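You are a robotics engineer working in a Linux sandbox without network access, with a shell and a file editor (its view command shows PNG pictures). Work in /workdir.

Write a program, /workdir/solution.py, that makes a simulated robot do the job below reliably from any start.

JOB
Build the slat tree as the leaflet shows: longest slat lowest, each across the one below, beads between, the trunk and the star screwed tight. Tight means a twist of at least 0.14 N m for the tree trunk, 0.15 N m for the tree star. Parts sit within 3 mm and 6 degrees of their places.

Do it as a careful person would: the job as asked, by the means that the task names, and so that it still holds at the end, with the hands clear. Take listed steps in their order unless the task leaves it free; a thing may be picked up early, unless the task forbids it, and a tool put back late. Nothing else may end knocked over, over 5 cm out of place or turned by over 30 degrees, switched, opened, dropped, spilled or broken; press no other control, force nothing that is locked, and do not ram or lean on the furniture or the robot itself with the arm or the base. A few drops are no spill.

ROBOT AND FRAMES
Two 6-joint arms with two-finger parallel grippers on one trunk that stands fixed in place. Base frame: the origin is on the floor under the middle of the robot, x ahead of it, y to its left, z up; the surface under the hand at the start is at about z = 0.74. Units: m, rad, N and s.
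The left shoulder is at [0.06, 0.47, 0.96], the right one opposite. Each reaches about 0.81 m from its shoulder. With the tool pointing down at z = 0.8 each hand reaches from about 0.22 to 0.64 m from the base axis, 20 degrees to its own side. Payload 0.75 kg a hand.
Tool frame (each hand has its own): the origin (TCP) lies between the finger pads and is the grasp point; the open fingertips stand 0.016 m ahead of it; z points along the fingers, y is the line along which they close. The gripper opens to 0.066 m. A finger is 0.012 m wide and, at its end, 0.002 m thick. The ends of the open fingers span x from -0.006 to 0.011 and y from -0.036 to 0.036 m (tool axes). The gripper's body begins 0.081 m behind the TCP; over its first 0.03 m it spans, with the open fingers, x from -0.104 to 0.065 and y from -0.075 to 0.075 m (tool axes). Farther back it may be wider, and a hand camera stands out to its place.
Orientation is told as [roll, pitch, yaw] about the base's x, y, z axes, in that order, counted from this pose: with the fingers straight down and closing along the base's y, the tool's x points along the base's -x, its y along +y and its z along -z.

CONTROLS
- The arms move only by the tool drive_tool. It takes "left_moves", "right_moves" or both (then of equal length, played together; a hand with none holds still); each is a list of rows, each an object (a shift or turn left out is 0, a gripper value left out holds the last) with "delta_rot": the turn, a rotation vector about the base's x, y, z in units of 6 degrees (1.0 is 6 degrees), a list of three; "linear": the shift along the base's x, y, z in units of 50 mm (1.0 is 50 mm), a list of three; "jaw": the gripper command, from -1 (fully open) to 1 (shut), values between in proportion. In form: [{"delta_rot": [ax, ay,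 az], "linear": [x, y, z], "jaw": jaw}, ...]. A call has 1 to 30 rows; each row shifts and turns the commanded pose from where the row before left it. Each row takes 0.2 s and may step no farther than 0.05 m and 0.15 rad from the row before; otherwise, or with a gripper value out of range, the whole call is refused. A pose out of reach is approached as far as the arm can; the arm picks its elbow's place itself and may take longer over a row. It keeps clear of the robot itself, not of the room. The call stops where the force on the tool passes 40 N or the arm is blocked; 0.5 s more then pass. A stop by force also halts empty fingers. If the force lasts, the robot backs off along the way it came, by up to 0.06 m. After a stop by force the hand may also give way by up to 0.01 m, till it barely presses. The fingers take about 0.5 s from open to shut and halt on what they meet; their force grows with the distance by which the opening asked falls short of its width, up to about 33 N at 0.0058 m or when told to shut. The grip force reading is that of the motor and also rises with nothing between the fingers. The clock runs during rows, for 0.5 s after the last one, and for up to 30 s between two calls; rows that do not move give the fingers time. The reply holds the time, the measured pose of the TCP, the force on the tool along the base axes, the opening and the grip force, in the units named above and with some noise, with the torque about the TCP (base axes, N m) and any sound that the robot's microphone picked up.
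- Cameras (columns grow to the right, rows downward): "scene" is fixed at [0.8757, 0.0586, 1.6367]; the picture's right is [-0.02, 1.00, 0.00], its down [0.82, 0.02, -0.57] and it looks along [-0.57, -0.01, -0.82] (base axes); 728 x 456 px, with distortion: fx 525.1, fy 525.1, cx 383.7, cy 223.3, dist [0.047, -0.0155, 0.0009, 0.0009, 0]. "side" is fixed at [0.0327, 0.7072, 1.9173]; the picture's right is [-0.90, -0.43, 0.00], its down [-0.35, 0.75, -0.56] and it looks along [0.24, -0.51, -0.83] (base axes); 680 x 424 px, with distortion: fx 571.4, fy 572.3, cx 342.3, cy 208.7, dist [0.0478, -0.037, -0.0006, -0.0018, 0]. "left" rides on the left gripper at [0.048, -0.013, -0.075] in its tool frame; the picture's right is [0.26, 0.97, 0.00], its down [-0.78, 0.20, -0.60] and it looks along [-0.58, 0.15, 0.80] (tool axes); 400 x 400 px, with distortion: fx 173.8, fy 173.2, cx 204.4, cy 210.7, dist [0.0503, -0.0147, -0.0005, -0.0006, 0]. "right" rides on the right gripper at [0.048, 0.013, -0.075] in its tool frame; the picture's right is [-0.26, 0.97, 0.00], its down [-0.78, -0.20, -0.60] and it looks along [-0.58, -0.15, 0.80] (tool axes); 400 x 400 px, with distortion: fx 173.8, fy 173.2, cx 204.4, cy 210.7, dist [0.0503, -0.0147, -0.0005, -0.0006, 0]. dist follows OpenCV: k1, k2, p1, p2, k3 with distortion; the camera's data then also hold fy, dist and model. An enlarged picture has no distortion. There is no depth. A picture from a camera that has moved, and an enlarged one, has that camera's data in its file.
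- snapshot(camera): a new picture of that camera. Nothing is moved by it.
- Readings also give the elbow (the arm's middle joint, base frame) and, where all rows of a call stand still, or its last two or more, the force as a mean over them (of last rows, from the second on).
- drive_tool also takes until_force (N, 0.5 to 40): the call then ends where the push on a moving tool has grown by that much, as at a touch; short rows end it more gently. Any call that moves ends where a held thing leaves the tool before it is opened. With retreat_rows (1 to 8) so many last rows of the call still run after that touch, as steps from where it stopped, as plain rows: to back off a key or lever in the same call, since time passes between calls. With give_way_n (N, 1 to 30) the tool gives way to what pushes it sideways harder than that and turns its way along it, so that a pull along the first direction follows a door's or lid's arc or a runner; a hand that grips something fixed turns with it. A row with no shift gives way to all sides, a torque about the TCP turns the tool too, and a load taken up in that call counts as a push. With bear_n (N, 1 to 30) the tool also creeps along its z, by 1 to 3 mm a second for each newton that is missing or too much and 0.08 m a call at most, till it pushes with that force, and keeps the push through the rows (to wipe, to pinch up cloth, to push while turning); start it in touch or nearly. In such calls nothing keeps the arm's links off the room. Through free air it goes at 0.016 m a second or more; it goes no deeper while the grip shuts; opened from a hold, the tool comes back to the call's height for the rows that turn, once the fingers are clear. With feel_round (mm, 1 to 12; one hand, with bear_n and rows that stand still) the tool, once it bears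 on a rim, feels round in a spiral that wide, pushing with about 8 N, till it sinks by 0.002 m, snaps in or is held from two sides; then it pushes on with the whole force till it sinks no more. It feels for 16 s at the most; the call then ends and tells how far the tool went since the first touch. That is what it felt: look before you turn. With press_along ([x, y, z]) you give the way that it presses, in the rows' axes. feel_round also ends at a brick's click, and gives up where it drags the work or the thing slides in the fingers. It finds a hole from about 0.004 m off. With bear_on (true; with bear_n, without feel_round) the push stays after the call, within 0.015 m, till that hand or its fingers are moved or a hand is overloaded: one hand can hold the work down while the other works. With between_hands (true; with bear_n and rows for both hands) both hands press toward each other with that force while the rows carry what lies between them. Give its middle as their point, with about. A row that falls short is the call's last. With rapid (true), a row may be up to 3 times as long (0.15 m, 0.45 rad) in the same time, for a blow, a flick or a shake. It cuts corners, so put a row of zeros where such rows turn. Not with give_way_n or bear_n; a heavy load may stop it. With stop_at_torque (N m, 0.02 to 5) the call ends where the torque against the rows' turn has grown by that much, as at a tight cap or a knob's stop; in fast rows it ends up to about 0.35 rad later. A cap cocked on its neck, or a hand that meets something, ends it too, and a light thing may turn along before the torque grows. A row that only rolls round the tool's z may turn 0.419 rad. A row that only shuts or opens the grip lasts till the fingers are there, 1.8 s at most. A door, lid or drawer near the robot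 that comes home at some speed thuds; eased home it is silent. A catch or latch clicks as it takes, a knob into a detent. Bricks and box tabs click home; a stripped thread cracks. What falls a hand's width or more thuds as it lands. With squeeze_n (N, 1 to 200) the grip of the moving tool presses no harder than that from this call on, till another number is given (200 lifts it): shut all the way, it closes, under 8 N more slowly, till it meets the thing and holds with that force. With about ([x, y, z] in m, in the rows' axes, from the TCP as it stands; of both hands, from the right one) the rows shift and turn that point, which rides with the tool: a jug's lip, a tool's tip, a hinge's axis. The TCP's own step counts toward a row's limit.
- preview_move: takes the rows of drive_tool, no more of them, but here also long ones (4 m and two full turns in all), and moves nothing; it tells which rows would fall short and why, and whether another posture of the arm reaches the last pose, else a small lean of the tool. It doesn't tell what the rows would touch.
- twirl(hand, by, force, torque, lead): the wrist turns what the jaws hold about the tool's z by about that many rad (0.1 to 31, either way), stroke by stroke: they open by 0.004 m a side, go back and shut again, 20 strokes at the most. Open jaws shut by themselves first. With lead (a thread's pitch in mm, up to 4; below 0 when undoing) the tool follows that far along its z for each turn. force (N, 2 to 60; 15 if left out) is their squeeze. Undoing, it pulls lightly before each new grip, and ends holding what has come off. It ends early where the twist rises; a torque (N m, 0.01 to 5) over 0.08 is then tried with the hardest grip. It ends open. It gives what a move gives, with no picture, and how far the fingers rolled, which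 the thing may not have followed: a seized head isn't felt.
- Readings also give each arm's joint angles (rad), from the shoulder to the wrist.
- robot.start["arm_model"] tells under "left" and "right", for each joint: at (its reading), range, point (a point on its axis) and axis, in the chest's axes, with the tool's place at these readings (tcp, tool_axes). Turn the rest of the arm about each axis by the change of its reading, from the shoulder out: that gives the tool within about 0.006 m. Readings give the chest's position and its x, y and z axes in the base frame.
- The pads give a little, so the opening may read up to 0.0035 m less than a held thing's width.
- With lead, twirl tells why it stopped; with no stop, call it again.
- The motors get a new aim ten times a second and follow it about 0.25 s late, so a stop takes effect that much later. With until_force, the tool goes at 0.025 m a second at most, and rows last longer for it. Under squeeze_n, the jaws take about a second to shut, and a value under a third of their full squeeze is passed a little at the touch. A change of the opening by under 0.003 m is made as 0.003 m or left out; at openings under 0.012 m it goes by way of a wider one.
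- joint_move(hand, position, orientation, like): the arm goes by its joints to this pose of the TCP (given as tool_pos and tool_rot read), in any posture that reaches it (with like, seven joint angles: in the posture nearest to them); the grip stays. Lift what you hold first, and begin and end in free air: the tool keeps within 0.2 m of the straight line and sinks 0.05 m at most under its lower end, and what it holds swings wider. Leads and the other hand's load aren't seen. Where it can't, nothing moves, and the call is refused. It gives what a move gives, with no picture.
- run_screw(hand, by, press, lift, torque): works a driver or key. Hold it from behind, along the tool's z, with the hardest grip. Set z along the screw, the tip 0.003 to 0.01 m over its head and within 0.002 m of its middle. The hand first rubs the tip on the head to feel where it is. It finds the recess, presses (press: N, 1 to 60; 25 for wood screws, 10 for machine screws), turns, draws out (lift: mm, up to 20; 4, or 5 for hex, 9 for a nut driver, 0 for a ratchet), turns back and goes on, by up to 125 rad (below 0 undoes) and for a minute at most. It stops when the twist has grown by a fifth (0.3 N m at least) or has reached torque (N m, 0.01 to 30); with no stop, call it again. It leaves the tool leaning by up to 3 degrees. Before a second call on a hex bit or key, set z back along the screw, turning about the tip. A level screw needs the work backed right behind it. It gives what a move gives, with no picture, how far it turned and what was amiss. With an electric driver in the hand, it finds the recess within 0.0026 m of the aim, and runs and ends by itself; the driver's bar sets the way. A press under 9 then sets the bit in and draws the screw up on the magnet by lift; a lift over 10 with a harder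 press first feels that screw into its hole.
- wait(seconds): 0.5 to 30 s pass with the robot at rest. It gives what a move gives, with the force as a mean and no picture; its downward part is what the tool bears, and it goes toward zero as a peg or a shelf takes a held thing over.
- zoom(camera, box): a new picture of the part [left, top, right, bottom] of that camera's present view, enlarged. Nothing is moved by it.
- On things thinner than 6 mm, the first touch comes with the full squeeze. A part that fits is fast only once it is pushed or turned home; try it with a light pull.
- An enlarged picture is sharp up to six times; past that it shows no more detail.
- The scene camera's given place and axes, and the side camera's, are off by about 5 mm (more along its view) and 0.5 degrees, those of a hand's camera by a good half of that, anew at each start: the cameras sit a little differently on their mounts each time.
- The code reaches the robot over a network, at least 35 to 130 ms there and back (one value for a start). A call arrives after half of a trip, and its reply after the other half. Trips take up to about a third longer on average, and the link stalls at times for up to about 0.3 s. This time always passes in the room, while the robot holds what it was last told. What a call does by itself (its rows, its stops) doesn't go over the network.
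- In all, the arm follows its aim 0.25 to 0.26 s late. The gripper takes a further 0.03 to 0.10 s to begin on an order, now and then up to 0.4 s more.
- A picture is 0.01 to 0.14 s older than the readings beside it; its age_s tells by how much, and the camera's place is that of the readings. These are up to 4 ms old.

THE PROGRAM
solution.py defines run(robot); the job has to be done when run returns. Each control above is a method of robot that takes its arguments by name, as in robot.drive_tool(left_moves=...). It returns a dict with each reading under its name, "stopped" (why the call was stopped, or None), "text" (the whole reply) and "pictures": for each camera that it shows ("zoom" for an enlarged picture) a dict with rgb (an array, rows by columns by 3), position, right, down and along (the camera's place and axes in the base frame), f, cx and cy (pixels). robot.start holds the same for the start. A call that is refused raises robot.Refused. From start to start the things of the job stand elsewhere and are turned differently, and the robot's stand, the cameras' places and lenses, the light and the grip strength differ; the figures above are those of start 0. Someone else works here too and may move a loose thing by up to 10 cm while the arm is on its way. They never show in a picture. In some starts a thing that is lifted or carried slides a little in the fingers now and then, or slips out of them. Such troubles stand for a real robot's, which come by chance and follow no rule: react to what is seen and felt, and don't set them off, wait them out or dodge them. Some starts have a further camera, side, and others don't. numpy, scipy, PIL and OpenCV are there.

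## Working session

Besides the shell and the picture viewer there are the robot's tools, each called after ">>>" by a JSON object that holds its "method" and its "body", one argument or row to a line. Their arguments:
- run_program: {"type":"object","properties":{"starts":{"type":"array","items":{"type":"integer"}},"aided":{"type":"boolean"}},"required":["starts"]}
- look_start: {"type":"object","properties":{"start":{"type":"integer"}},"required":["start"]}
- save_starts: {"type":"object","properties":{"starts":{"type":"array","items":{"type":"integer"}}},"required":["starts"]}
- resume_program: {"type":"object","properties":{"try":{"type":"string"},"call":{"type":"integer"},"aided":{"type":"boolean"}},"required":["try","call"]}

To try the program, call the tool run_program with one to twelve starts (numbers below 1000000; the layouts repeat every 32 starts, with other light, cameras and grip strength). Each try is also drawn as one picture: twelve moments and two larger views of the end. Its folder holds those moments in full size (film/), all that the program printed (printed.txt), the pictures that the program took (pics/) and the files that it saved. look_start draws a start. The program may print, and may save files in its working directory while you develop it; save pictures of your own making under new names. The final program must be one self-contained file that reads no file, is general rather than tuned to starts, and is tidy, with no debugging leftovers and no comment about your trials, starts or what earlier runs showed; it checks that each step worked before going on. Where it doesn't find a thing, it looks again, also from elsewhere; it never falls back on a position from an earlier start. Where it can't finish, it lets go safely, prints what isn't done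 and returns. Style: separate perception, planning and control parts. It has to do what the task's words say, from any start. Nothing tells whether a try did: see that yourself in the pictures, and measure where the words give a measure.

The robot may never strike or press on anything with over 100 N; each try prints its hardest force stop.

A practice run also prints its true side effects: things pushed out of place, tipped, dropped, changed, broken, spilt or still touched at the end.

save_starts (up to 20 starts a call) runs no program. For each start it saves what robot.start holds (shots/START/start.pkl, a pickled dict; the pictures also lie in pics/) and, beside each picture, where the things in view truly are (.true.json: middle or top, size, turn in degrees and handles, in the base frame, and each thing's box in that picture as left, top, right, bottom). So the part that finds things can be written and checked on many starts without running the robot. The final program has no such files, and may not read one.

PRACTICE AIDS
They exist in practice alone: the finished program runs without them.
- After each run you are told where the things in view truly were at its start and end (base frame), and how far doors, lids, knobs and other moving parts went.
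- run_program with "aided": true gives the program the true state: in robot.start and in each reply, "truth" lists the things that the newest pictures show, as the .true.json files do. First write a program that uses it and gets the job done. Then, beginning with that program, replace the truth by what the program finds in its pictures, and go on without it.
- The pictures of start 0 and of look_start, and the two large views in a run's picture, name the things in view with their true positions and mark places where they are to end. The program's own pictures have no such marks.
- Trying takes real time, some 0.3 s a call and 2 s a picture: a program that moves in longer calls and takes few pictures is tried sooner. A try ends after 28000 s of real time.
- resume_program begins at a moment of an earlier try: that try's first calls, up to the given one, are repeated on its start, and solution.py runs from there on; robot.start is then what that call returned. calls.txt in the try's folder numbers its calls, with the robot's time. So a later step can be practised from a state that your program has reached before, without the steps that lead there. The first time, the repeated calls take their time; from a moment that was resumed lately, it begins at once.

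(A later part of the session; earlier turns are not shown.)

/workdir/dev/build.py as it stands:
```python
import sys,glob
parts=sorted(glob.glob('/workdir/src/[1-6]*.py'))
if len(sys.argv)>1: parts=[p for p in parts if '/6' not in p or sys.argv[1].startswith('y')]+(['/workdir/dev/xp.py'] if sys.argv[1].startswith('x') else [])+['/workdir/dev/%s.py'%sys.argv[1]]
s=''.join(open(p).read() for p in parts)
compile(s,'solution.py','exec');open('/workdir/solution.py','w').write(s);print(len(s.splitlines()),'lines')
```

>>> {"method": "run_program", "body": {
  "starts": [323,324,325,326,327,328,329,330,331,332,333,334],
  "aided": false
}}

```text
start 323: the program ran to its end; ended at 1615 s after 1002 calls; force stops 0; side effects: none; picture: runs/066_start323/film.png
truly, at the start (base frame, m): cast stone base middle [0.437, 0.06, 0.758], turned -148.0 degrees; tree slat middle [0.413, 0.256, 0.745], turned -92.0 degrees; barrel bead middle [0.407, -0.038, 0.747], turned -168.0 degrees; tree slat middle [0.595, 0.14, 0.745], turned -104.0 degrees; barrel bead middle [0.291, -0.062, 0.747], turned 147.0 degrees; tree slat middle [0.277, 0.2, 0.745], turned -100.0 degrees; barrel bead middle [0.467, -0.058, 0.747], turned 175.0 degrees; tree slat middle [0.53, 0.25, 0.745], turned -91.0 degrees; barrel bead middle [0.426, -0.112, 0.747], turned 146.0 degrees; tree slat middle [0.339, 0.256, 0.745], turned -87.0 degrees; barrel bead middle [0.46, -0.241, 0.747], turned -53.0 degrees; tree slat middle [0.472, 0.248, 0.745], turned -59.0 degrees; tree trunk middle [0.556, -0.157, 0.838], turned 178.0 degrees; tree star middle [0.553, -0.237, 0.781], turned -92.0 degrees; trunk holder middle [0.554, -0.197, 0.748], turned -92.0 degrees; ring quarter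 middle [0.326, -0.385, 0.749], turned -92.0 degrees
truly, at the end (base frame, m): cast stone base middle [0.336, -0.044, 0.758], turned -176.0 degrees; tree slat middle [0.336, -0.044, 0.805], turned 138.0 degrees; barrel bead middle [0.336, -0.044, 0.895], turned 155.0 degrees; tree slat middle [0.336, -0.044, 0.831], turned -133.0 degrees; barrel bead middle [0.336, -0.044, 0.921], turned 166.0 degrees; tree slat middle [0.336, -0.044, 0.856], turned 138.0 degrees; barrel bead middle [0.336, -0.044, 0.844], turned 167.0 degrees; tree slat middle [0.335, -0.044, 0.882], turned -133.0 degrees; barrel bead middle [0.335, -0.045, 0.818], turned -172.0 degrees; tree slat middle [0.336, -0.044, 0.908], turned 137.0 degrees; barrel bead middle [0.336, -0.044, 0.869], turned 6.0 degrees; tree slat middle [0.336, -0.044, 0.934], turned 50.0 degrees; tree trunk middle [0.336, -0.044, 0.858], turned -165.0 degrees; tree star middle [0.336, -0.044, 0.973], turned -20.0 degrees; ring quarter middle [0.326, -0.385, 0.749], turned -92.0 degrees; ring quarter middle [0.431, -0.385, 0.749], turned -88.0 degrees
To put the trunk on the base: the base is not where it was
The tree is built.

start 324: the program ran to its end; ended at 1285 s after 840 calls; force stops 0; side effects: none; picture: runs/066_start324/film.png
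truly, at the start (base frame, m): cast stone base middle [0.308, -0.024, 0.758], turned -102.0 degrees; tree slat middle [0.408, 0.215, 0.745], turned -88.0 degrees; barrel bead middle [0.398, -0.036, 0.747], turned 55.0 degrees; tree slat middle [0.575, 0.282, 0.745], turned -88.0 degrees; barrel bead middle [0.443, -0.066, 0.747], turned 44.0 degrees; tree slat middle [0.285, 0.181, 0.745], turned -94.0 degrees; barrel bead middle [0.428, -0.111, 0.747], turned 146.0 degrees; tree slat middle [0.532, 0.273, 0.745], turned -91.0 degrees; barrel bead middle [0.395, -0.223, 0.747], turned -170.0 degrees; tree slat middle [0.337, 0.202, 0.745], turned -91.0 degrees; barrel bead middle [0.408, -0.164, 0.747], turned -161.0 degrees; tree slat middle [0.453, 0.259, 0.745], turned -91.0 degrees; tree trunk middle [0.519, -0.098, 0.838], turned -157.0 degrees; tree star middle [0.55, -0.171, 0.781], turned -67.0 degrees; trunk holder middle [0.534, -0.134, 0.748], turned -67.0 degrees; ring quarter middle [0.326, -0.385, 0.749], turned -92.0 degrees
truly, at the end (base frame, m): cast stone base middle [0.312, -0.018, 0.758], turned -106.0 degrees; tree slat middle [0.312, -0.019, 0.805], turned -36.0 degrees; barrel bead middle [0.312, -0.019, 0.921], turned 0.0 degrees; tree slat middle [0.312, -0.018, 0.831], turned -125.0 degrees; barrel bead middle [0.313, -0.018, 0.818], turned 69.0 degrees; tree slat middle [0.312, -0.019, 0.856], turned 145.0 degrees; barrel bead middle [0.312, -0.018, 0.844], turned 139.0 degrees; tree slat middle [0.312, -0.019, 0.882], turned 54.0 degrees; barrel bead middle [0.311, -0.018, 0.895], turned -150.0 degrees; tree slat middle [0.311, -0.018, 0.908], turned 143.0 degrees; barrel bead middle [0.312, -0.018, 0.869], turned -146.0 degrees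; tree slat middle [0.312, -0.019, 0.934], turned 53.0 degrees; tree trunk middle [0.312, -0.018, 0.858], turned -139.0 degrees; tree star middle [0.312, -0.018, 0.973], turned -29.0 degrees; ring quarter middle [0.326, -0.385, 0.749], turned -92.0 degrees; ring quarter middle [0.431, -0.385, 0.749], turned -88.0 degrees
The tree is built.

start 325: the program ran to its end; ended at 1595 s after 1044 calls; force stops 0; side effects: none; picture: runs/066_start325/film.png
truly, at the start (base frame, m): cast stone base middle [0.391, 0.109, 0.758], turned 140.0 degrees; tree slat middle [0.369, 0.332, 0.745], turned -94.0 degrees; barrel bead middle [0.271, 0.012, 0.747], turned 168.0 degrees; tree slat middle [0.526, 0.356, 0.745], turned -86.0 degrees; barrel bead middle [0.395, -0.025, 0.747], turned -154.0 degrees; tree slat middle [0.253, 0.225, 0.745], turned -85.0 degrees; barrel bead middle [0.3, -0.066, 0.747], turned 156.0 degrees; tree slat middle [0.471, 0.363, 0.745], turned -86.0 degrees; barrel bead middle [0.334, -0.005, 0.747], turned -21.0 degrees; tree slat middle [0.311, 0.305, 0.745], turned -97.0 degrees; barrel bead middle [0.242, -0.097, 0.747], turned -148.0 degrees; tree slat middle [0.434, 0.233, 0.745], turned -115.0 degrees; tree trunk middle [0.493, -0.06, 0.838], turned 167.0 degrees; tree star middle [0.476, -0.138, 0.781], turned -103.0 degrees; trunk holder middle [0.484, -0.099, 0.748], turned -103.0 degrees; ring quarter middle [0.381, -0.285, 0.749], turned -88.0 degrees
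truly, at the end (base frame, m): cast stone base middle [0.348, -0.072, 0.758], turned 147.0 degrees; tree slat middle [0.348, -0.072, 0.805], turned 150.0 degrees; barrel bead middle [0.348, -0.072, 0.895], turned 180.0 degrees; tree slat middle [0.349, -0.072, 0.831], turned 62.0 degrees; barrel bead middle [0.349, -0.072, 0.869], turned -179.0 degrees; tree slat middle [0.349, -0.072, 0.856], turned 151.0 degrees; barrel bead middle [0.348, -0.072, 0.818], turned 152.0 degrees; tree slat middle [0.348, -0.073, 0.882], turned 61.0 degrees; barrel bead middle [0.348, -0.072, 0.844], turned -12.0 degrees; tree slat middle [0.348, -0.073, 0.908], turned 150.0 degrees; barrel bead middle [0.348, -0.072, 0.921], turned 60.0 degrees; tree slat middle [0.348, -0.072, 0.934], turned 61.0 degrees; tree trunk middle [0.348, -0.072, 0.858], turned -175.0 degrees; tree star middle [0.348, -0.072, 0.973], turned -22.0 degrees; ring quarter middle [0.276, -0.285, 0.749], turned -92.0 degrees; ring quarter middle [0.381, -0.285, 0.749], turned -88.0 degrees
To set the base within reach: <<run_path>.Thing object at 0x7f67f5a63240>
To screw the trunk tight: the fingers missed the trunk
The tree is built.

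start 326: the program ran to its end; ended at 1385 s after 879 calls; force stops 0; side effects: none; picture: runs/066_start326/film.png
truly, at the start (base frame, m): cast stone base middle [0.409, 0.044, 0.758], turned -100.0 degrees; tree slat middle [0.369, 0.256, 0.745], turned -94.0 degrees; barrel bead middle [0.28, 0.02, 0.747], turned 147.0 degrees; tree slat middle [0.526, 0.269, 0.745], turned -92.0 degrees; barrel bead middle [0.384, -0.11, 0.747], turned 178.0 degrees; tree slat middle [0.228, 0.241, 0.745], turned -92.0 degrees; barrel bead middle [0.281, -0.128, 0.747], turned -151.0 degrees; tree slat middle [0.475, 0.239, 0.745], turned -90.0 degrees; barrel bead middle [0.365, -0.222, 0.747], turned 150.0 degrees; tree slat middle [0.294, 0.149, 0.745], turned -103.0 degrees; barrel bead middle [0.354, -0.266, 0.747], turned 144.0 degrees; tree slat middle [0.424, 0.257, 0.745], turned -81.0 degrees; tree trunk middle [0.442, -0.125, 0.838], turned -177.0 degrees; tree star middle [0.446, -0.205, 0.781], turned -87.0 degrees; trunk holder middle [0.444, -0.165, 0.748], turned -87.0 degrees; ring quarter middle [0.276, -0.385, 0.749], turned -92.0 degrees
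truly, at the end (base frame, m): cast stone base middle [0.338, -0.042, 0.758], turned -119.0 degrees; tree slat middle [0.338, -0.042, 0.805], turned 140.0 degrees; barrel bead middle [0.338, -0.041, 0.921], turned -119.0 degrees; tree slat middle [0.338, -0.041, 0.831], turned 51.0 degrees; barrel bead middle [0.338, -0.041, 0.895], turned 78.0 degrees; tree slat middle [0.339, -0.042, 0.857], turned 139.0 degrees; barrel bead middle [0.339, -0.042, 0.818], turned -82.0 degrees; tree slat middle [0.338, -0.042, 0.882], turned 50.0 degrees; barrel bead middle [0.339, -0.042, 0.844], turned -131.0 degrees; tree slat middle [0.338, -0.041, 0.908], turned 140.0 degrees; barrel bead middle [0.338, -0.042, 0.869], turned 165.0 degrees; tree slat middle [0.338, -0.041, 0.934], turned 50.0 degrees; tree trunk middle [0.338, -0.042, 0.858], turned -15.0 degrees; tree star middle [0.338, -0.042, 0.973], turned -28.0 degrees; ring quarter middle [0.276, -0.385, 0.749], turned -92.0 degrees; ring quarter middle [0.381, -0.385, 0.749], turned -88.0 degrees
The tree is built.

start 327: the program ran to its end; ended at 1289 s after 860 calls; force stops 0; side effects: none; picture: runs/066_start327/film.png
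truly, at the start (base frame, m): cast stone base middle [0.439, 0.083, 0.758], turned -100.0 degrees; tree slat middle [0.466, 0.25, 0.745], turned -89.0 degrees; barrel bead middle [0.477, -0.071, 0.747], turned -161.0 degrees; tree slat middle [0.652, 0.226, 0.745], turned -92.0 degrees; barrel bead middle [0.613, -0.008, 0.747], turned -44.0 degrees; tree slat middle [0.34, 0.239, 0.745], turned -87.0 degrees; barrel bead middle [0.456, -0.148, 0.747], turned -42.0 degrees; tree slat middle [0.575, 0.128, 0.745], turned -113.0 degrees; barrel bead middle [0.47, -0.217, 0.747], turned 165.0 degrees; tree slat middle [0.395, 0.236, 0.745], turned 75.0 degrees; barrel bead middle [0.33, -0.204, 0.747], turned 92.0 degrees; tree slat middle [0.549, 0.238, 0.745], turned -84.0 degrees; tree trunk middle [0.61, -0.128, 0.838], turned 158.0 degrees; tree star middle [0.58, -0.202, 0.781], turned -112.0 degrees
truly, at the end (base frame, m): cast stone base middle [0.35, -0.045, 0.758], turned -114.0 degrees; tree slat middle [0.349, -0.044, 0.805], turned 144.0 degrees; barrel bead middle [0.35, -0.045, 0.818], turned -150.0 degrees; tree slat middle [0.349, -0.045, 0.831], turned -125.0 degrees; barrel bead middle [0.349, -0.045, 0.921], turned -35.0 degrees; tree slat middle [0.349, -0.045, 0.857], turned 145.0 degrees; barrel bead middle [0.349, -0.045, 0.844], turned -34.0 degrees; tree slat middle [0.349, -0.045, 0.882], turned -125.0 degrees; barrel bead middle [0.349, -0.045, 0.895], turned 154.0 degrees; tree slat middle [0.35, -0.045, 0.908], turned -39.0 degrees; barrel bead middle [0.349, -0.045, 0.869], turned 90.0 degrees; tree slat middle [0.349, -0.045, 0.934], turned -127.0 degrees; tree trunk middle [0.35, -0.045, 0.858], turned 175.0 degrees; tree star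 middle [0.35, -0.045, 0.973], turned -22.0 degrees; ring quarter middle [0.376, -0.385, 0.749], turned -92.0 degrees
The tree is built.

start 328: the program ran to its end; ended at 1417 s after 938 calls; force stops 0; side effects: none; picture: runs/066_start328/film.png
truly, at the start (base frame, m): cast stone base middle [0.399, -0.002, 0.758], turned -12.0 degrees; tree slat middle [0.357, 0.207, 0.745], turned -86.0 degrees; barrel bead middle [0.298, -0.037, 0.747], turned -57.0 degrees; tree slat middle [0.554, 0.145, 0.745], turned -88.0 degrees; barrel bead middle [0.438, -0.162, 0.747], turned -169.0 degrees; tree slat middle [0.258, 0.109, 0.745], turned 89.0 degrees; barrel bead middle [0.41, -0.261, 0.747], turned 173.0 degrees; tree slat middle [0.487, 0.132, 0.745], turned -93.0 degrees; barrel bead middle [0.249, -0.199, 0.747], turned 159.0 degrees; tree slat middle [0.309, 0.2, 0.745], turned -87.0 degrees; barrel bead middle [0.397, -0.316, 0.747], turned -170.0 degrees; tree slat middle [0.427, 0.187, 0.745], turned -85.0 degrees; tree trunk middle [0.52, -0.07, 0.838], turned -175.0 degrees; tree star middle [0.527, -0.149, 0.781], turned -85.0 degrees; trunk holder middle [0.523, -0.11, 0.748], turned -85.0 degrees; ring quarter middle [0.276, -0.435, 0.749], turned -92.0 degrees
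truly, at the end (base frame, m): cast stone base middle [0.363, -0.069, 0.758], turned -28.0 degrees; tree slat middle [0.363, -0.069, 0.805], turned 150.0 degrees; barrel bead middle [0.364, -0.069, 0.921], turned -62.0 degrees; tree slat middle [0.364, -0.069, 0.831], turned -121.0 degrees; barrel bead middle [0.364, -0.069, 0.818], turned 158.0 degrees; tree slat middle [0.363, -0.069, 0.857], turned -31.0 degrees; barrel bead middle [0.363, -0.069, 0.869], turned -107.0 degrees; tree slat middle [0.363, -0.069, 0.882], turned -120.0 degrees; barrel bead middle [0.364, -0.069, 0.844], turned 120.0 degrees; tree slat middle [0.364, -0.07, 0.908], turned 149.0 degrees; barrel bead middle [0.363, -0.069, 0.895], turned -151.0 degrees; tree slat middle [0.364, -0.069, 0.934], turned 62.0 degrees; tree trunk middle [0.363, -0.069, 0.858], turned -175.0 degrees; tree star middle [0.363, -0.069, 0.973], turned -24.0 degrees; ring quarter middle [0.276, -0.435, 0.749], turned -92.0 degrees; ring quarter middle [0.381, -0.435, 0.749], turned -88.0 degrees
To thread bead 3: the right hand was stopped: stopped in row 5 (right hand): the held thing left the tool; the commanded pose is now the measured one
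The tree is built.

start 329: the program ran to its end; ended at 1559 s after 983 calls; force stops 0; side effects: none; picture: runs/066_start329/film.png
truly, at the start (base frame, m): cast stone base middle [0.493, 0.083, 0.758], turned -164.0 degrees; tree slat middle [0.429, 0.275, 0.745], turned -89.0 degrees; barrel bead middle [0.347, -0.023, 0.747], turned -178.0 degrees; tree slat middle [0.594, 0.312, 0.745], turned -84.0 degrees; barrel bead middle [0.429, -0.039, 0.747], turned 167.0 degrees; tree slat middle [0.304, 0.296, 0.745], turned -83.0 degrees; barrel bead middle [0.286, -0.071, 0.747], turned -167.0 degrees; tree slat middle [0.529, 0.343, 0.745], turned -84.0 degrees; barrel bead middle [0.422, -0.179, 0.747], turned 160.0 degrees; tree slat middle [0.366, 0.268, 0.745], turned -79.0 degrees; barrel bead middle [0.329, -0.163, 0.747], turned 178.0 degrees; tree slat middle [0.472, 0.278, 0.745], turned -92.0 degrees; tree trunk middle [0.549, -0.064, 0.838], turned -178.0 degrees; tree star middle [0.552, -0.144, 0.781], turned -88.0 degrees; trunk holder middle [0.551, -0.104, 0.748], turned -88.0 degrees; ring quarter middle [0.326, -0.335, 0.749], turned -92.0 degrees
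truly, at the end (base frame, m): cast stone base middle [0.383, -0.087, 0.758], turned 179.0 degrees; tree slat middle [0.383, -0.088, 0.805], turned 78.0 degrees; barrel bead middle [0.383, -0.088, 0.895], turned -179.0 degrees; tree slat middle [0.383, -0.088, 0.831], turned -13.0 degrees; barrel bead middle [0.383, -0.088, 0.921], turned -180.0 degrees; tree slat middle [0.383, -0.088, 0.857], turned 76.0 degrees; barrel bead middle [0.383, -0.088, 0.869], turned -171.0 degrees; tree slat middle [0.383, -0.087, 0.882], turned 166.0 degrees; barrel bead middle [0.383, -0.088, 0.818], turned -166.0 degrees; tree slat middle [0.383, -0.088, 0.908], turned 76.0 degrees; barrel bead middle [0.383, -0.088, 0.844], turned -144.0 degrees; tree slat middle [0.383, -0.088, 0.934], turned 167.0 degrees; tree trunk middle [0.383, -0.087, 0.858], turned -169.0 degrees; tree star middle [0.383, -0.087, 0.973], turned -31.0 degrees; ring quarter middle [0.326, -0.335, 0.749], turned -92.0 degrees; ring quarter middle [0.431, -0.335, 0.749], turned -88.0 degrees
The tree is built.

start 330: the program ran to its end; ended at 1583 s after 973 calls; force stops 0; side effects: none; picture: runs/066_start330/film.png
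truly, at the start (base frame, m): cast stone base middle [0.564, 0.093, 0.758], turned 129.0 degrees; tree slat middle [0.476, 0.279, 0.745], turned -92.0 degrees; barrel bead middle [0.349, 0.026, 0.747], turned -180.0 degrees; tree slat middle [0.637, 0.3, 0.745], turned -92.0 degrees; barrel bead middle [0.47, -0.052, 0.747], turned -38.0 degrees; tree slat middle [0.351, 0.227, 0.745], turned -89.0 degrees; barrel bead middle [0.466, -0.097, 0.747], turned -165.0 degrees; tree slat middle [0.594, 0.246, 0.745], turned -91.0 degrees; barrel bead middle [0.386, -0.084, 0.747], turned -169.0 degrees; tree slat middle [0.418, 0.226, 0.745], turned -98.0 degrees; barrel bead middle [0.356, -0.224, 0.747], turned 35.0 degrees; tree slat middle [0.539, 0.259, 0.745], turned -74.0 degrees; tree trunk middle [0.545, -0.049, 0.838], turned -168.0 degrees; tree star middle [0.562, -0.127, 0.781], turned -78.0 degrees; trunk holder middle [0.554, -0.088, 0.748], turned -78.0 degrees; ring quarter middle [0.376, -0.335, 0.749], turned -92.0 degrees
truly, at the end (base frame, m): cast stone base middle [0.364, -0.059, 0.758], turned 91.0 degrees; tree slat middle [0.364, -0.058, 0.805], turned 149.0 degrees; barrel bead middle [0.364, -0.058, 0.869], turned -174.0 degrees; tree slat middle [0.364, -0.058, 0.831], turned -120.0 degrees; barrel bead middle [0.363, -0.058, 0.895], turned -58.0 degrees; tree slat middle [0.364, -0.058, 0.856], turned 149.0 degrees; barrel bead middle [0.364, -0.058, 0.818], turned -127.0 degrees; tree slat middle [0.363, -0.058, 0.882], turned -120.0 degrees; barrel bead middle [0.363, -0.058, 0.921], turned -131.0 degrees; tree slat middle [0.364, -0.058, 0.908], turned 149.0 degrees; barrel bead middle [0.363, -0.058, 0.844], turned 61.0 degrees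; tree slat middle [0.364, -0.058, 0.934], turned -123.0 degrees; tree trunk middle [0.364, -0.059, 0.858], turned -155.0 degrees; tree star middle [0.364, -0.059, 0.973], turned 173.0 degrees; ring quarter middle [0.376, -0.335, 0.749], turned -92.0 degrees; ring quarter middle [0.481, -0.336, 0.749], turned -88.0 degrees
To set the base within reach: <<run_path>.Thing object at 0x7f588635caf0>
The tree is built.

start 331: the program ran to its end; ended at 1341 s after 866 calls; force stops 0; side effects: none; picture: runs/066_start331/film.png
truly, at the start (base frame, m): cast stone base middle [0.392, -0.035, 0.758], turned -121.0 degrees; tree slat middle [0.416, 0.15, 0.745], turned -89.0 degrees; barrel bead middle [0.393, -0.131, 0.747], turned 177.0 degrees; tree slat middle [0.588, 0.188, 0.745], turned -100.0 degrees; barrel bead middle [0.393, -0.183, 0.747], turned -165.0 degrees; tree slat middle [0.268, 0.096, 0.745], turned -89.0 degrees; barrel bead middle [0.297, -0.269, 0.747], turned -176.0 degrees; tree slat middle [0.522, 0.104, 0.745], turned -88.0 degrees; barrel bead middle [0.344, -0.2, 0.747], turned -3.0 degrees; tree slat middle [0.355, 0.096, 0.745], turned -80.0 degrees; barrel bead middle [0.36, -0.32, 0.747], turned 41.0 degrees; tree slat middle [0.47, 0.12, 0.745], turned -75.0 degrees; tree trunk middle [0.513, -0.197, 0.838], turned 170.0 degrees; tree star middle [0.5, -0.276, 0.781], turned -100.0 degrees; trunk holder middle [0.507, -0.237, 0.748], turned -100.0 degrees
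truly, at the end (base frame, m): cast stone base middle [0.329, -0.043, 0.758], turned -137.0 degrees; tree slat middle [0.329, -0.043, 0.805], turned 137.0 degrees; barrel bead middle [0.329, -0.043, 0.818], turned -178.0 degrees; tree slat middle [0.329, -0.043, 0.831], turned -132.0 degrees; barrel bead middle [0.329, -0.043, 0.844], turned -160.0 degrees; tree slat middle [0.329, -0.043, 0.857], turned -41.0 degrees; barrel bead middle [0.329, -0.043, 0.895], turned 179.0 degrees; tree slat middle [0.329, -0.043, 0.882], turned -132.0 degrees; barrel bead middle [0.329, -0.043, 0.869], turned 5.0 degrees; tree slat middle [0.329, -0.043, 0.908], turned -42.0 degrees; barrel bead middle [0.329, -0.043, 0.921], turned 67.0 degrees; tree slat middle [0.329, -0.043, 0.934], turned -131.0 degrees; tree trunk middle [0.329, -0.043, 0.858], turned -176.0 degrees; tree star middle [0.329, -0.043, 0.973], turned -20.0 degrees; ring quarter middle [0.326, -0.485, 0.749], turned -92.0 degrees; trunk holder middle [0.505, -0.238, 0.748], turned -100.0 degrees
The tree is built.

start 332: the program ran to its end; ended at 1816 s after 1240 calls; force stops 0; side effects: none; picture: runs/066_start332/film.png
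truly, at the start (base frame, m): cast stone base middle [0.401, 0.001, 0.758], turned 18.0 degrees; tree slat middle [0.469, 0.202, 0.745], turned -86.0 degrees; barrel bead middle [0.401, -0.154, 0.747], turned -156.0 degrees; tree slat middle [0.636, 0.201, 0.745], turned -86.0 degrees; barrel bead middle [0.442, -0.113, 0.747], turned -179.0 degrees; tree slat middle [0.316, 0.177, 0.745], turned -86.0 degrees; barrel bead middle [0.515, -0.087, 0.747], turned 180.0 degrees; tree slat middle [0.572, 0.206, 0.745], turned -87.0 degrees; barrel bead middle [0.48, -0.165, 0.747], turned 169.0 degrees; tree slat middle [0.367, 0.141, 0.745], turned -95.0 degrees; barrel bead middle [0.351, -0.16, 0.747], turned -52.0 degrees; tree slat middle [0.522, 0.216, 0.745], turned -88.0 degrees; tree trunk middle [0.555, -0.165, 0.838], turned -146.0 degrees; tree star middle [0.599, -0.231, 0.781], turned -56.0 degrees; trunk holder middle [0.577, -0.198, 0.748], turned -56.0 degrees; ring quarter middle [0.376, -0.435, 0.749], turned -92.0 degrees
truly, at the end (base frame, m): cast stone base middle [0.332, -0.058, 0.758], turned 1.0 degrees; tree slat middle [0.332, -0.057, 0.805], turned 143.0 degrees; barrel bead middle [0.332, -0.057, 0.844], turned 180.0 degrees; tree slat middle [0.332, -0.057, 0.831], turned -128.0 degrees; barrel bead middle [0.332, -0.057, 0.869], turned 146.0 degrees; tree slat middle [0.332, -0.057, 0.857], turned 144.0 degrees; barrel bead middle [0.332, -0.058, 0.921], turned -168.0 degrees; tree slat middle [0.332, -0.057, 0.882], turned -126.0 degrees; barrel bead middle [0.332, -0.057, 0.895], turned -133.0 degrees; tree slat middle [0.332, -0.057, 0.908], turned 141.0 degrees; barrel bead middle [0.332, -0.057, 0.818], turned -60.0 degrees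; tree slat middle [0.332, -0.058, 0.934], turned -127.0 degrees; tree trunk middle [0.332, -0.058, 0.858], turned -130.0 degrees; tree star middle [0.332, -0.058, 0.973], turned -20.0 degrees; ring quarter middle [0.376, -0.435, 0.749], turned -92.0 degrees
To set the base within reach: the base slipped out of the left hand
To screw the trunk tight: the trunk is not tight yet
To screw the trunk tight: the fingertips are not on the base
To thread slat 2: the slat is not where it was
To thread slat 2: the slat does not go over its pin
The tree is built.

start 333: the program ran to its end; ended at 1501 s after 963 calls; force stops 0; side effects: none; picture: runs/066_start333/film.png
truly, at the start (base frame, m): cast stone base middle [0.474, 0.051, 0.758], turned -71.0 degrees; tree slat middle [0.42, 0.272, 0.745], turned -83.0 degrees; barrel bead middle [0.283, -0.042, 0.747], turned -137.0 degrees; tree slat middle [0.603, 0.198, 0.745], turned -92.0 degrees; barrel bead middle [0.484, -0.083, 0.747], turned -163.0 degrees; tree slat middle [0.288, 0.151, 0.745], turned -76.0 degrees; barrel bead middle [0.432, -0.078, 0.747], turned -142.0 degrees; tree slat middle [0.536, 0.266, 0.745], turned -71.0 degrees; barrel bead middle [0.395, -0.167, 0.747], turned -150.0 degrees; tree slat middle [0.356, 0.205, 0.745], turned -99.0 degrees; barrel bead middle [0.324, -0.269, 0.747], turned 170.0 degrees; tree slat middle [0.473, 0.25, 0.745], turned -94.0 degrees; tree trunk middle [0.553, -0.073, 0.838], turned 177.0 degrees; tree star middle [0.549, -0.153, 0.781], turned -93.0 degrees; trunk holder middle [0.551, -0.113, 0.748], turned -93.0 degrees; ring quarter middle [0.326, -0.385, 0.749], turned -92.0 degrees
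truly, at the end (base frame, m): cast stone base middle [0.357, -0.055, 0.758], turned -88.0 degrees; tree slat middle [0.357, -0.054, 0.805], turned 149.0 degrees; barrel bead middle [0.357, -0.054, 0.869], turned -131.0 degrees; tree slat middle [0.357, -0.055, 0.831], turned -119.0 degrees; barrel bead middle [0.357, -0.055, 0.921], turned 123.0 degrees; tree slat middle [0.357, -0.054, 0.857], turned 151.0 degrees; barrel bead middle [0.357, -0.055, 0.895], turned -149.0 degrees; tree slat middle [0.357, -0.054, 0.882], turned -120.0 degrees; barrel bead middle [0.357, -0.055, 0.818], turned -179.0 degrees; tree slat middle [0.357, -0.055, 0.908], turned 149.0 degrees; barrel bead middle [0.357, -0.054, 0.844], turned 125.0 degrees; tree slat middle [0.357, -0.055, 0.934], turned 59.0 degrees; tree trunk middle [0.357, -0.055, 0.858], turned -177.0 degrees; tree star middle [0.357, -0.055, 0.973], turned -24.0 degrees; ring quarter middle [0.326, -0.385, 0.749], turned -92.0 degrees; ring quarter middle [0.431, -0.385, 0.749], turned -88.0 degrees
The tree is built.

start 334: the program ran to its end; ended at 1352 s after 909 calls; force stops 0; side effects: none; picture: runs/066_start334/film.png
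truly, at the start (base frame, m): cast stone base middle [0.429, -0.038, 0.758], turned 8.0 degrees; tree slat middle [0.373, 0.153, 0.745], turned -89.0 degrees; barrel bead middle [0.277, -0.132, 0.747], turned 165.0 degrees; tree slat middle [0.537, 0.184, 0.745], turned -97.0 degrees; barrel bead middle [0.385, -0.243, 0.747], turned -161.0 degrees; tree slat middle [0.237, 0.094, 0.745], turned -99.0 degrees; barrel bead middle [0.317, -0.289, 0.747], turned -178.0 degrees; tree slat middle [0.47, 0.154, 0.745], turned -89.0 degrees; barrel bead middle [0.382, -0.199, 0.747], turned 170.0 degrees; tree slat middle [0.315, 0.093, 0.745], turned -103.0 degrees; barrel bead middle [0.333, -0.377, 0.747], turned -158.0 degrees; tree slat middle [0.424, 0.102, 0.745], turned -92.0 degrees; tree trunk middle [0.455, -0.242, 0.838], turned 176.0 degrees; tree star middle [0.449, -0.322, 0.781], turned -94.0 degrees; trunk holder middle [0.452, -0.282, 0.748], turned -94.0 degrees; leaflet middle [0.693, -0.045, 0.873], turned -90.0 degrees
truly, at the end (base frame, m): cast stone base middle [0.339, -0.047, 0.758], turned 1.0 degrees; tree slat middle [0.339, -0.047, 0.805], turned 134.0 degrees; barrel bead middle [0.339, -0.047, 0.818], turned -118.0 degrees; tree slat middle [0.339, -0.047, 0.831], turned -136.0 degrees; barrel bead middle [0.339, -0.047, 0.869], turned -150.0 degrees; tree slat middle [0.339, -0.047, 0.857], turned -45.0 degrees; barrel bead middle [0.339, -0.047, 0.895], turned 172.0 degrees; tree slat middle [0.339, -0.047, 0.882], turned -135.0 degrees; barrel bead middle [0.339, -0.047, 0.844], turned 153.0 degrees; tree slat middle [0.339, -0.047, 0.908], turned -46.0 degrees; barrel bead middle [0.339, -0.047, 0.921], turned -111.0 degrees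; tree slat middle [0.339, -0.046, 0.934], turned -137.0 degrees; tree trunk middle [0.339, -0.047, 0.858], turned -31.0 degrees; tree star middle [0.339, -0.047, 0.973], turned -16.0 degrees; trunk holder middle [0.452, -0.282, 0.748], turned -94.0 degrees; ring quarter middle [0.276, -0.485, 0.749], turned -92.0 degrees
The tree is built.
```

```bash
cd /workdir; cmp solution.py dev/solution_066.py && echo same; for d in runs/066_start3*; do [ $d != runs/066_start332 ] && [ $d != runs/066_start325 ] && rm -rf $d/pics; done
for s in 325 332; do awk '{printf "%s%s", ($4=="drive_tool"?"d":$4=="snapshot"?"S":"z"), (NR%10==0?" ["NR":"$2"] ":"")} NR%100==0{print ""}' runs/066_start$s/calls.txt | head -8 | tail -7; echo; done; echo "STOP='thread slat 1'" > dev/opt.py; python dev/build.py y1
```

```text
same
ddSddddddd [110:175.5] SdddSdSddd [120:190.4] ddSzzzddSd [130:207.5] ddddddddSd [140:226.9] dddSddSSzz [150:242.9] zzdddSdSdd [160:260.1] dddSzzzddS [170:271.5] dddddddSdd [180:287.3] dSzdSddddd [190:301.1] SzzdSddddd [200:313.2] 
ddSdddSzdS [210:328.9] dddddzzzSz [220:338.4] ddSzdddddS [230:354.1] zzzzSzdzzz [240:360.1] SzSzddzzzd [250:370.0] zdddddzzdd [260:379.7] dddddzdddS [270:397.7] zdSddddddd [280:417.4] dzdSdSdddd [290:434.1] ddzdSdSddd [300:451.1] 
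dddzdSdSdd [310:469.9] dddzdSdSdd [320:486.7] ddddzdSdSd [330:505.2] dddzdSSddd [340:521.6] dddddzzzzz [350:538.9] zSSzzzzzdd [360:546.7] dSzdddddSz [370:562.7] ddSzdddddd [380:578.6] dddddddSzd [390:594.7] dddddddddd [400:612.0] 
ddddddSdSd [410:640.1] dddddSzdSz [420:654.5] ddddzzzzdz [430:665.3] dddddzzddd [440:680.9] ddddddzSdd [450:701.1] ddSdSddddd [460:721.3] dSzdSzddzz [470:734.0] zdzdddddzz [480:743.0] dddddddzSd [490:766.1] ddSdSddddd [500:781.4] 
SzddSzddzz [510:797.7] zzdzdddddd [520:808.6] ddzzdddddd [530:819.3] zzdddddddd [540:840.4] zSddddSdSd [550:862.5] ddddSzdSzd [560:877.8] dzzzdzdddd [570:887.2] dzzddddddd [580:904.0] dzSdddSdSd [590:921.2] ddddSzddSz [600:936.4] 
ddddzzzzdz [610:945.6] ddddddzzdd [620:959.6] ddddddzSdd [630:980.0] dSdSdddddS [640:996.3] zdSzddddzz [650:1008.6] zddzdddddd [660:1019.9] zzdddddddz [670:1036.2] SddddSdSdd [680:1057.4] dddSzddSzd [690:1076.4] ddzzzzdzdd [700:1085.0] 
ddddzzdddd [710:1100.4] dddzSddSdS [720:1114.9] ddddddSzdd [730:1131.8] Szdddzzzzd [740:1140.2] zdddddzzdd [750:1152.9] dddzSddSdS [760:1168.1] dddddSzdSz [770:1184.1] ddzzzzdzdd [780:1194.6] dddddddzzd [790:1206.6] ddddzSdddd [800:1228.8] 

zzzzSzdzzz [110:159.9] SzSzddzzzz [120:167.7] dzddddddzz [130:179.7] zzdzdddddz [140:189.2] zddddddzdd [150:205.7] dSzdSddddd [160:220.4] dddzdSdSdd [170:238.6] ddddzdSdSd [180:257.7] ddddzddddd [190:283.6] Szdddddddd [200:297.9] 
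dddddSzddd [210:313.2] dddddddddd [220:331.9] Szdddddddd [230:346.2] dddddSzddd [240:361.0] dddddddddd [250:379.6] Szdddddddd [260:393.8] dddddSzddd [270:408.9] dddddddddd [280:427.7] Szdddddddd [290:441.9] dddddSzddd [300:456.5] 
dddddddddd [310:475.4] ddzzzzzzSS [320:489.9] zzzzzdddSz [330:502.4] dddddSzddS [340:520.0] zdSddddddd [350:539.1] dzdSdSdddd [360:556.8] ddzdSdSddd [370:574.0] ddddddzzzz [380:595.3] zzSSzzzzzd [390:602.6] ddSzdddddS [400:619.3] 
zddSzddddd [410:633.3] ddddddddSz [420:648.9] dddddddddd [430:669.8] dddSdSdddd [440:692.1] dSzdSzdddd [450:708.4] zzzdzddddd [460:717.4] dzzddzzddd [470:730.8] ddddddzSdd [480:750.6] dSdSdddddS [490:765.1] zdSzddzzzz [500:775.6] 
ddzddddddd [510:788.3] zzdddddddd [520:808.0] zSdddSzddz [530:830.8] zzzzzSSzzz [540:837.4] zdddSdSddd [550:856.5] ddSzdSzzdd [560:868.8] zzzdzddddd [570:878.8] ddzzzdzddd [580:889.2] ddzzdddzzd [590:898.2] ddzzzdzddd [600:908.6] 
dddddzzdzz [610:917.2] dddzzzdzdd [620:927.8] dddddzzddz [630:937.7] zdddzzzdzd [640:947.2] ddddddzzdd [650:958.2] zzddSddddd [660:975.4] ddSddzzzzz [670:989.9] zSSzzzzddd [680:1007.3] SdSddddddd [690:1020.5] SzdSzddzzz [700:1030.7] 
zdzddddddz [710:1040.8] zdddddddzS [720:1060.1] ddSdSddddd [730:1076.4] SzdSzddzzz [740:1087.4] zdzddddddd [750:1099.3] dddzzddzzd [760:1109.8] dddddddzSd [770:1131.6] ddSdSddddd [780:1145.7] SzddSzddzz [790:1160.2] zddzdddddz [800:1172.2] 

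2961 lines
```

>>> {"method": "run_program", "body": {
  "starts": [325,330,332,319,312],
  "aided": true
}}

```text
start 325: the program ran to its end; ended at 662 s after 427 calls; force stops 0; side effects: none; picture: runs/067_start325/film.png
truly, at the start (base frame, m): cast stone base middle [0.391, 0.109, 0.758], turned 140.0 degrees; tree slat middle [0.369, 0.332, 0.745], turned -94.0 degrees; barrel bead middle [0.271, 0.012, 0.747], turned 168.0 degrees; tree slat middle [0.526, 0.356, 0.745], turned -86.0 degrees; barrel bead middle [0.395, -0.025, 0.747], turned -154.0 degrees; tree slat middle [0.253, 0.225, 0.745], turned -85.0 degrees; barrel bead middle [0.3, -0.066, 0.747], turned 156.0 degrees; tree slat middle [0.471, 0.363, 0.745], turned -86.0 degrees; barrel bead middle [0.334, -0.005, 0.747], turned -21.0 degrees; tree slat middle [0.311, 0.305, 0.745], turned -97.0 degrees; barrel bead middle [0.242, -0.097, 0.747], turned -148.0 degrees; tree slat middle [0.434, 0.233, 0.745], turned -115.0 degrees; tree trunk middle [0.493, -0.06, 0.838], turned 167.0 degrees; tree star middle [0.476, -0.138, 0.781], turned -103.0 degrees; trunk holder middle [0.484, -0.099, 0.748], turned -103.0 degrees; ring quarter middle [0.381, -0.285, 0.749], turned -88.0 degrees
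truly, at the end (base frame, m): cast stone base middle [0.342, -0.07, 0.758], turned 119.0 degrees; tree slat middle [0.369, 0.332, 0.745], turned -94.0 degrees; barrel bead middle [0.272, 0.026, 0.747], turned -179.0 degrees; tree slat middle [0.526, 0.356, 0.745], turned -86.0 degrees; barrel bead middle [0.269, 0.064, 0.747], turned -151.0 degrees; tree slat middle [0.253, 0.225, 0.745], turned -85.0 degrees; barrel bead middle [0.372, 0.026, 0.747], turned 145.0 degrees; tree slat middle [0.471, 0.363, 0.745], turned -86.0 degrees; barrel bead middle [0.311, 0.046, 0.747], turned 7.0 degrees; tree slat middle [0.311, 0.305, 0.745], turned -97.0 degrees; barrel bead middle [0.293, 0.101, 0.747], turned 145.0 degrees; tree slat middle [0.434, 0.233, 0.745], turned -115.0 degrees; tree trunk middle [0.342, -0.07, 0.858], turned -177.0 degrees; tree star middle [0.476, -0.138, 0.781], turned -103.0 degrees; trunk holder middle [0.484, -0.099, 0.748], turned -103.0 degrees; ring quarter middle [0.276, -0.285, 0.749], turned -92.0 degrees
To set the base within reach: the bead is not where it was
To screw the trunk tight: the fingertips are not on the base
halted
calls 427 sim 662 real 567 cpu 53 MB 205

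start 330: the program ran to its end; ended at 479 s after 289 calls; force stops 0; side effects: none; picture: runs/067_start330/film.png
truly, at the start (base frame, m): cast stone base middle [0.564, 0.093, 0.758], turned 129.0 degrees; tree slat middle [0.476, 0.279, 0.745], turned -92.0 degrees; barrel bead middle [0.349, 0.026, 0.747], turned -180.0 degrees; tree slat middle [0.637, 0.3, 0.745], turned -92.0 degrees; barrel bead middle [0.47, -0.052, 0.747], turned -38.0 degrees; tree slat middle [0.351, 0.227, 0.745], turned -89.0 degrees; barrel bead middle [0.466, -0.097, 0.747], turned -165.0 degrees; tree slat middle [0.594, 0.246, 0.745], turned -91.0 degrees; barrel bead middle [0.386, -0.084, 0.747], turned -169.0 degrees; tree slat middle [0.418, 0.226, 0.745], turned -98.0 degrees; barrel bead middle [0.356, -0.224, 0.747], turned 35.0 degrees; tree slat middle [0.539, 0.259, 0.745], turned -74.0 degrees; tree trunk middle [0.545, -0.049, 0.838], turned -168.0 degrees; tree star middle [0.562, -0.127, 0.781], turned -78.0 degrees; trunk holder middle [0.554, -0.088, 0.748], turned -78.0 degrees; ring quarter middle [0.376, -0.335, 0.749], turned -92.0 degrees
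truly, at the end (base frame, m): cast stone base middle [0.366, -0.064, 0.758], turned 98.0 degrees; tree slat middle [0.476, 0.279, 0.745], turned -92.0 degrees; barrel bead middle [0.348, 0.092, 0.747], turned -174.0 degrees; tree slat middle [0.637, 0.3, 0.745], turned -92.0 degrees; barrel bead middle [0.488, -0.165, 0.747], turned -48.0 degrees; tree slat middle [0.351, 0.227, 0.745], turned -89.0 degrees; barrel bead middle [0.466, -0.097, 0.747], turned -165.0 degrees; tree slat middle [0.594, 0.246, 0.745], turned -91.0 degrees; barrel bead middle [0.446, -0.207, 0.747], turned 179.0 degrees; tree slat middle [0.418, 0.226, 0.745], turned -98.0 degrees; barrel bead middle [0.356, -0.224, 0.747], turned 35.0 degrees; tree slat middle [0.539, 0.259, 0.745], turned -74.0 degrees; tree trunk middle [0.366, -0.064, 0.858], turned -154.0 degrees; tree star middle [0.562, -0.128, 0.781], turned -77.0 degrees; trunk holder middle [0.553, -0.089, 0.748], turned -77.0 degrees; ring quarter middle [0.376, -0.335, 0.749], turned -92.0 degrees
halted
calls 289 sim 479 real 407 cpu 32 MB 187

start 332: the program ran to its end; ended at 344 s after 222 calls; force stops 0; side effects: none; picture: runs/067_start332/film.png
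truly, at the start (base frame, m): cast stone base middle [0.401, 0.001, 0.758], turned 18.0 degrees; tree slat middle [0.469, 0.202, 0.745], turned -86.0 degrees; barrel bead middle [0.401, -0.154, 0.747], turned -156.0 degrees; tree slat middle [0.636, 0.201, 0.745], turned -86.0 degrees; barrel bead middle [0.442, -0.113, 0.747], turned -179.0 degrees; tree slat middle [0.316, 0.177, 0.745], turned -86.0 degrees; barrel bead middle [0.515, -0.087, 0.747], turned 180.0 degrees; tree slat middle [0.572, 0.206, 0.745], turned -87.0 degrees; barrel bead middle [0.48, -0.165, 0.747], turned 169.0 degrees; tree slat middle [0.367, 0.141, 0.745], turned -95.0 degrees; barrel bead middle [0.351, -0.16, 0.747], turned -52.0 degrees; tree slat middle [0.522, 0.216, 0.745], turned -88.0 degrees; tree trunk middle [0.555, -0.165, 0.838], turned -146.0 degrees; tree star middle [0.599, -0.231, 0.781], turned -56.0 degrees; trunk holder middle [0.577, -0.198, 0.748], turned -56.0 degrees; ring quarter middle [0.376, -0.435, 0.749], turned -92.0 degrees
truly, at the end (base frame, m): cast stone base middle [0.34, -0.044, 0.758], turned 15.0 degrees; tree slat middle [0.469, 0.202, 0.745], turned -86.0 degrees; barrel bead middle [0.401, -0.154, 0.747], turned -156.0 degrees; tree slat middle [0.636, 0.201, 0.745], turned -86.0 degrees; barrel bead middle [0.442, -0.113, 0.747], turned -179.0 degrees; tree slat middle [0.316, 0.177, 0.745], turned -86.0 degrees; barrel bead middle [0.515, -0.087, 0.747], turned 180.0 degrees; tree slat middle [0.572, 0.206, 0.745], turned -87.0 degrees; barrel bead middle [0.48, -0.165, 0.747], turned 169.0 degrees; tree slat middle [0.367, 0.141, 0.745], turned -95.0 degrees; barrel bead middle [0.351, -0.16, 0.747], turned -52.0 degrees; tree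 slat middle [0.522, 0.216, 0.745], turned -88.0 degrees; tree trunk middle [0.34, -0.044, 0.858], turned -112.0 degrees; tree star middle [0.599, -0.231, 0.781], turned -56.0 degrees; trunk holder middle [0.576, -0.198, 0.748], turned -56.0 degrees; ring quarter middle [0.376, -0.435, 0.749], turned -92.0 degrees
halted
calls 222 sim 344 real 317 cpu 24 MB 188

start 319: the program ran to its end; ended at 720 s after 472 calls; force stops 0; side effects: none; picture: runs/067_start319/film.png
truly, at the start (base frame, m): cast stone base middle [0.565, 0.026, 0.758], turned -152.0 degrees; tree slat middle [0.519, 0.272, 0.745], turned -84.0 degrees; barrel bead middle [0.41, 0.034, 0.747], turned 159.0 degrees; tree slat middle [0.696, 0.228, 0.745], turned -76.0 degrees; barrel bead middle [0.533, -0.142, 0.747], turned 177.0 degrees; tree slat middle [0.383, 0.23, 0.745], turned -87.0 degrees; barrel bead middle [0.507, -0.092, 0.747], turned -171.0 degrees; tree slat middle [0.621, 0.273, 0.745], turned -92.0 degrees; barrel bead middle [0.517, -0.231, 0.747], turned -146.0 degrees; tree slat middle [0.459, 0.247, 0.745], turned -92.0 degrees; barrel bead middle [0.474, -0.24, 0.747], turned 178.0 degrees; tree slat middle [0.575, 0.282, 0.745], turned -94.0 degrees; tree trunk middle [0.642, -0.115, 0.838], turned 179.0 degrees; tree star middle [0.641, -0.195, 0.781], turned -91.0 degrees; flower figure middle [0.57, -0.764, 0.773], turned -90.0 degrees; figure block middle [0.57, -0.832, 0.748], turned -90.0 degrees
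truly, at the end (base frame, m): cast stone base middle [0.389, -0.096, 0.758], turned 176.0 degrees; tree slat middle [0.519, 0.272, 0.745], turned -84.0 degrees; barrel bead middle [0.41, 0.034, 0.747], turned 159.0 degrees; tree slat middle [0.696, 0.228, 0.745], turned -76.0 degrees; barrel bead middle [0.533, -0.142, 0.747], turned 177.0 degrees; tree slat middle [0.383, 0.23, 0.745], turned -87.0 degrees; barrel bead middle [0.507, -0.092, 0.747], turned -171.0 degrees; tree slat middle [0.621, 0.273, 0.745], turned -92.0 degrees; barrel bead middle [0.517, -0.231, 0.747], turned -146.0 degrees; tree slat middle [0.459, 0.247, 0.745], turned -92.0 degrees; barrel bead middle [0.474, -0.24, 0.747], turned 178.0 degrees; tree slat middle [0.575, 0.282, 0.745], turned -94.0 degrees; tree trunk middle [0.389, -0.096, 0.858], turned -83.0 degrees; tree star middle [0.641, -0.195, 0.781], turned -90.0 degrees; ring quarter middle [0.426, -0.385, 0.749], turned -92.0 degrees; trunk holder middle [0.641, -0.155, 0.748], turned -90.0 degrees
To put the trunk on the base: the trunk has slid so that its pin is out of reach
To screw the trunk tight: the fingertips are not on the base
To screw the trunk tight: the trunk is not tight yet
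halted
calls 472 sim 720 real 663 cpu 49 MB 211

start 312: the program ran to its end; ended at 431 s after 277 calls; force stops 0; side effects: none; picture: runs/067_start312/film.png
truly, at the start (base frame, m): cast stone base middle [0.479, 0.035, 0.758], turned -13.0 degrees; tree slat middle [0.464, 0.31, 0.745], turned -82.0 degrees; barrel bead middle [0.504, -0.13, 0.747], turned 64.0 degrees; tree slat middle [0.629, 0.26, 0.745], turned -94.0 degrees; barrel bead middle [0.397, -0.062, 0.747], turned 47.0 degrees; tree slat middle [0.33, 0.325, 0.745], turned -83.0 degrees; barrel bead middle [0.48, -0.176, 0.747], turned -150.0 degrees; tree slat middle [0.572, 0.279, 0.745], turned -98.0 degrees; barrel bead middle [0.399, -0.138, 0.747], turned -176.0 degrees; tree slat middle [0.396, 0.259, 0.745], turned -98.0 degrees; barrel bead middle [0.383, -0.213, 0.747], turned -67.0 degrees; tree slat middle [0.521, 0.29, 0.745], turned -94.0 degrees; tree trunk middle [0.608, -0.062, 0.838], turned 174.0 degrees; tree star middle [0.599, -0.142, 0.781], turned -96.0 degrees; ring quarter middle [0.376, -0.335, 0.749], turned -92.0 degrees; trunk holder middle [0.603, -0.102, 0.748], turned -96.0 degrees
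truly, at the end (base frame, m): cast stone base middle [0.334, -0.108, 0.758], turned -31.0 degrees; tree slat middle [0.464, 0.31, 0.745], turned -82.0 degrees; barrel bead middle [0.504, -0.13, 0.747], turned 64.0 degrees; tree slat middle [0.629, 0.26, 0.745], turned -94.0 degrees; barrel bead middle [0.456, -0.214, 0.747], turned 7.0 degrees; tree slat middle [0.33, 0.325, 0.745], turned -83.0 degrees; barrel bead middle [0.48, -0.176, 0.747], turned -150.0 degrees; tree slat middle [0.572, 0.279, 0.745], turned -98.0 degrees; barrel bead middle [0.495, -0.216, 0.747], turned 169.0 degrees; tree slat middle [0.396, 0.259, 0.745], turned -98.0 degrees; barrel bead middle [0.383, -0.213, 0.747], turned -67.0 degrees; tree slat middle [0.521, 0.29, 0.745], turned -94.0 degrees; tree trunk middle [0.334, -0.108, 0.858], turned -131.0 degrees; tree star middle [0.599, -0.142, 0.781], turned -96.0 degrees; ring quarter middle [0.376, -0.335, 0.749], turned -92.0 degrees; ring quarter middle [0.481, -0.335, 0.749], turned -88.0 degrees
halted
calls 277 sim 431 real 376 cpu 26 MB 189
```

```bash
cd /workdir; cp dev/solution_066.py solution.py
```

```text
(no output)
```

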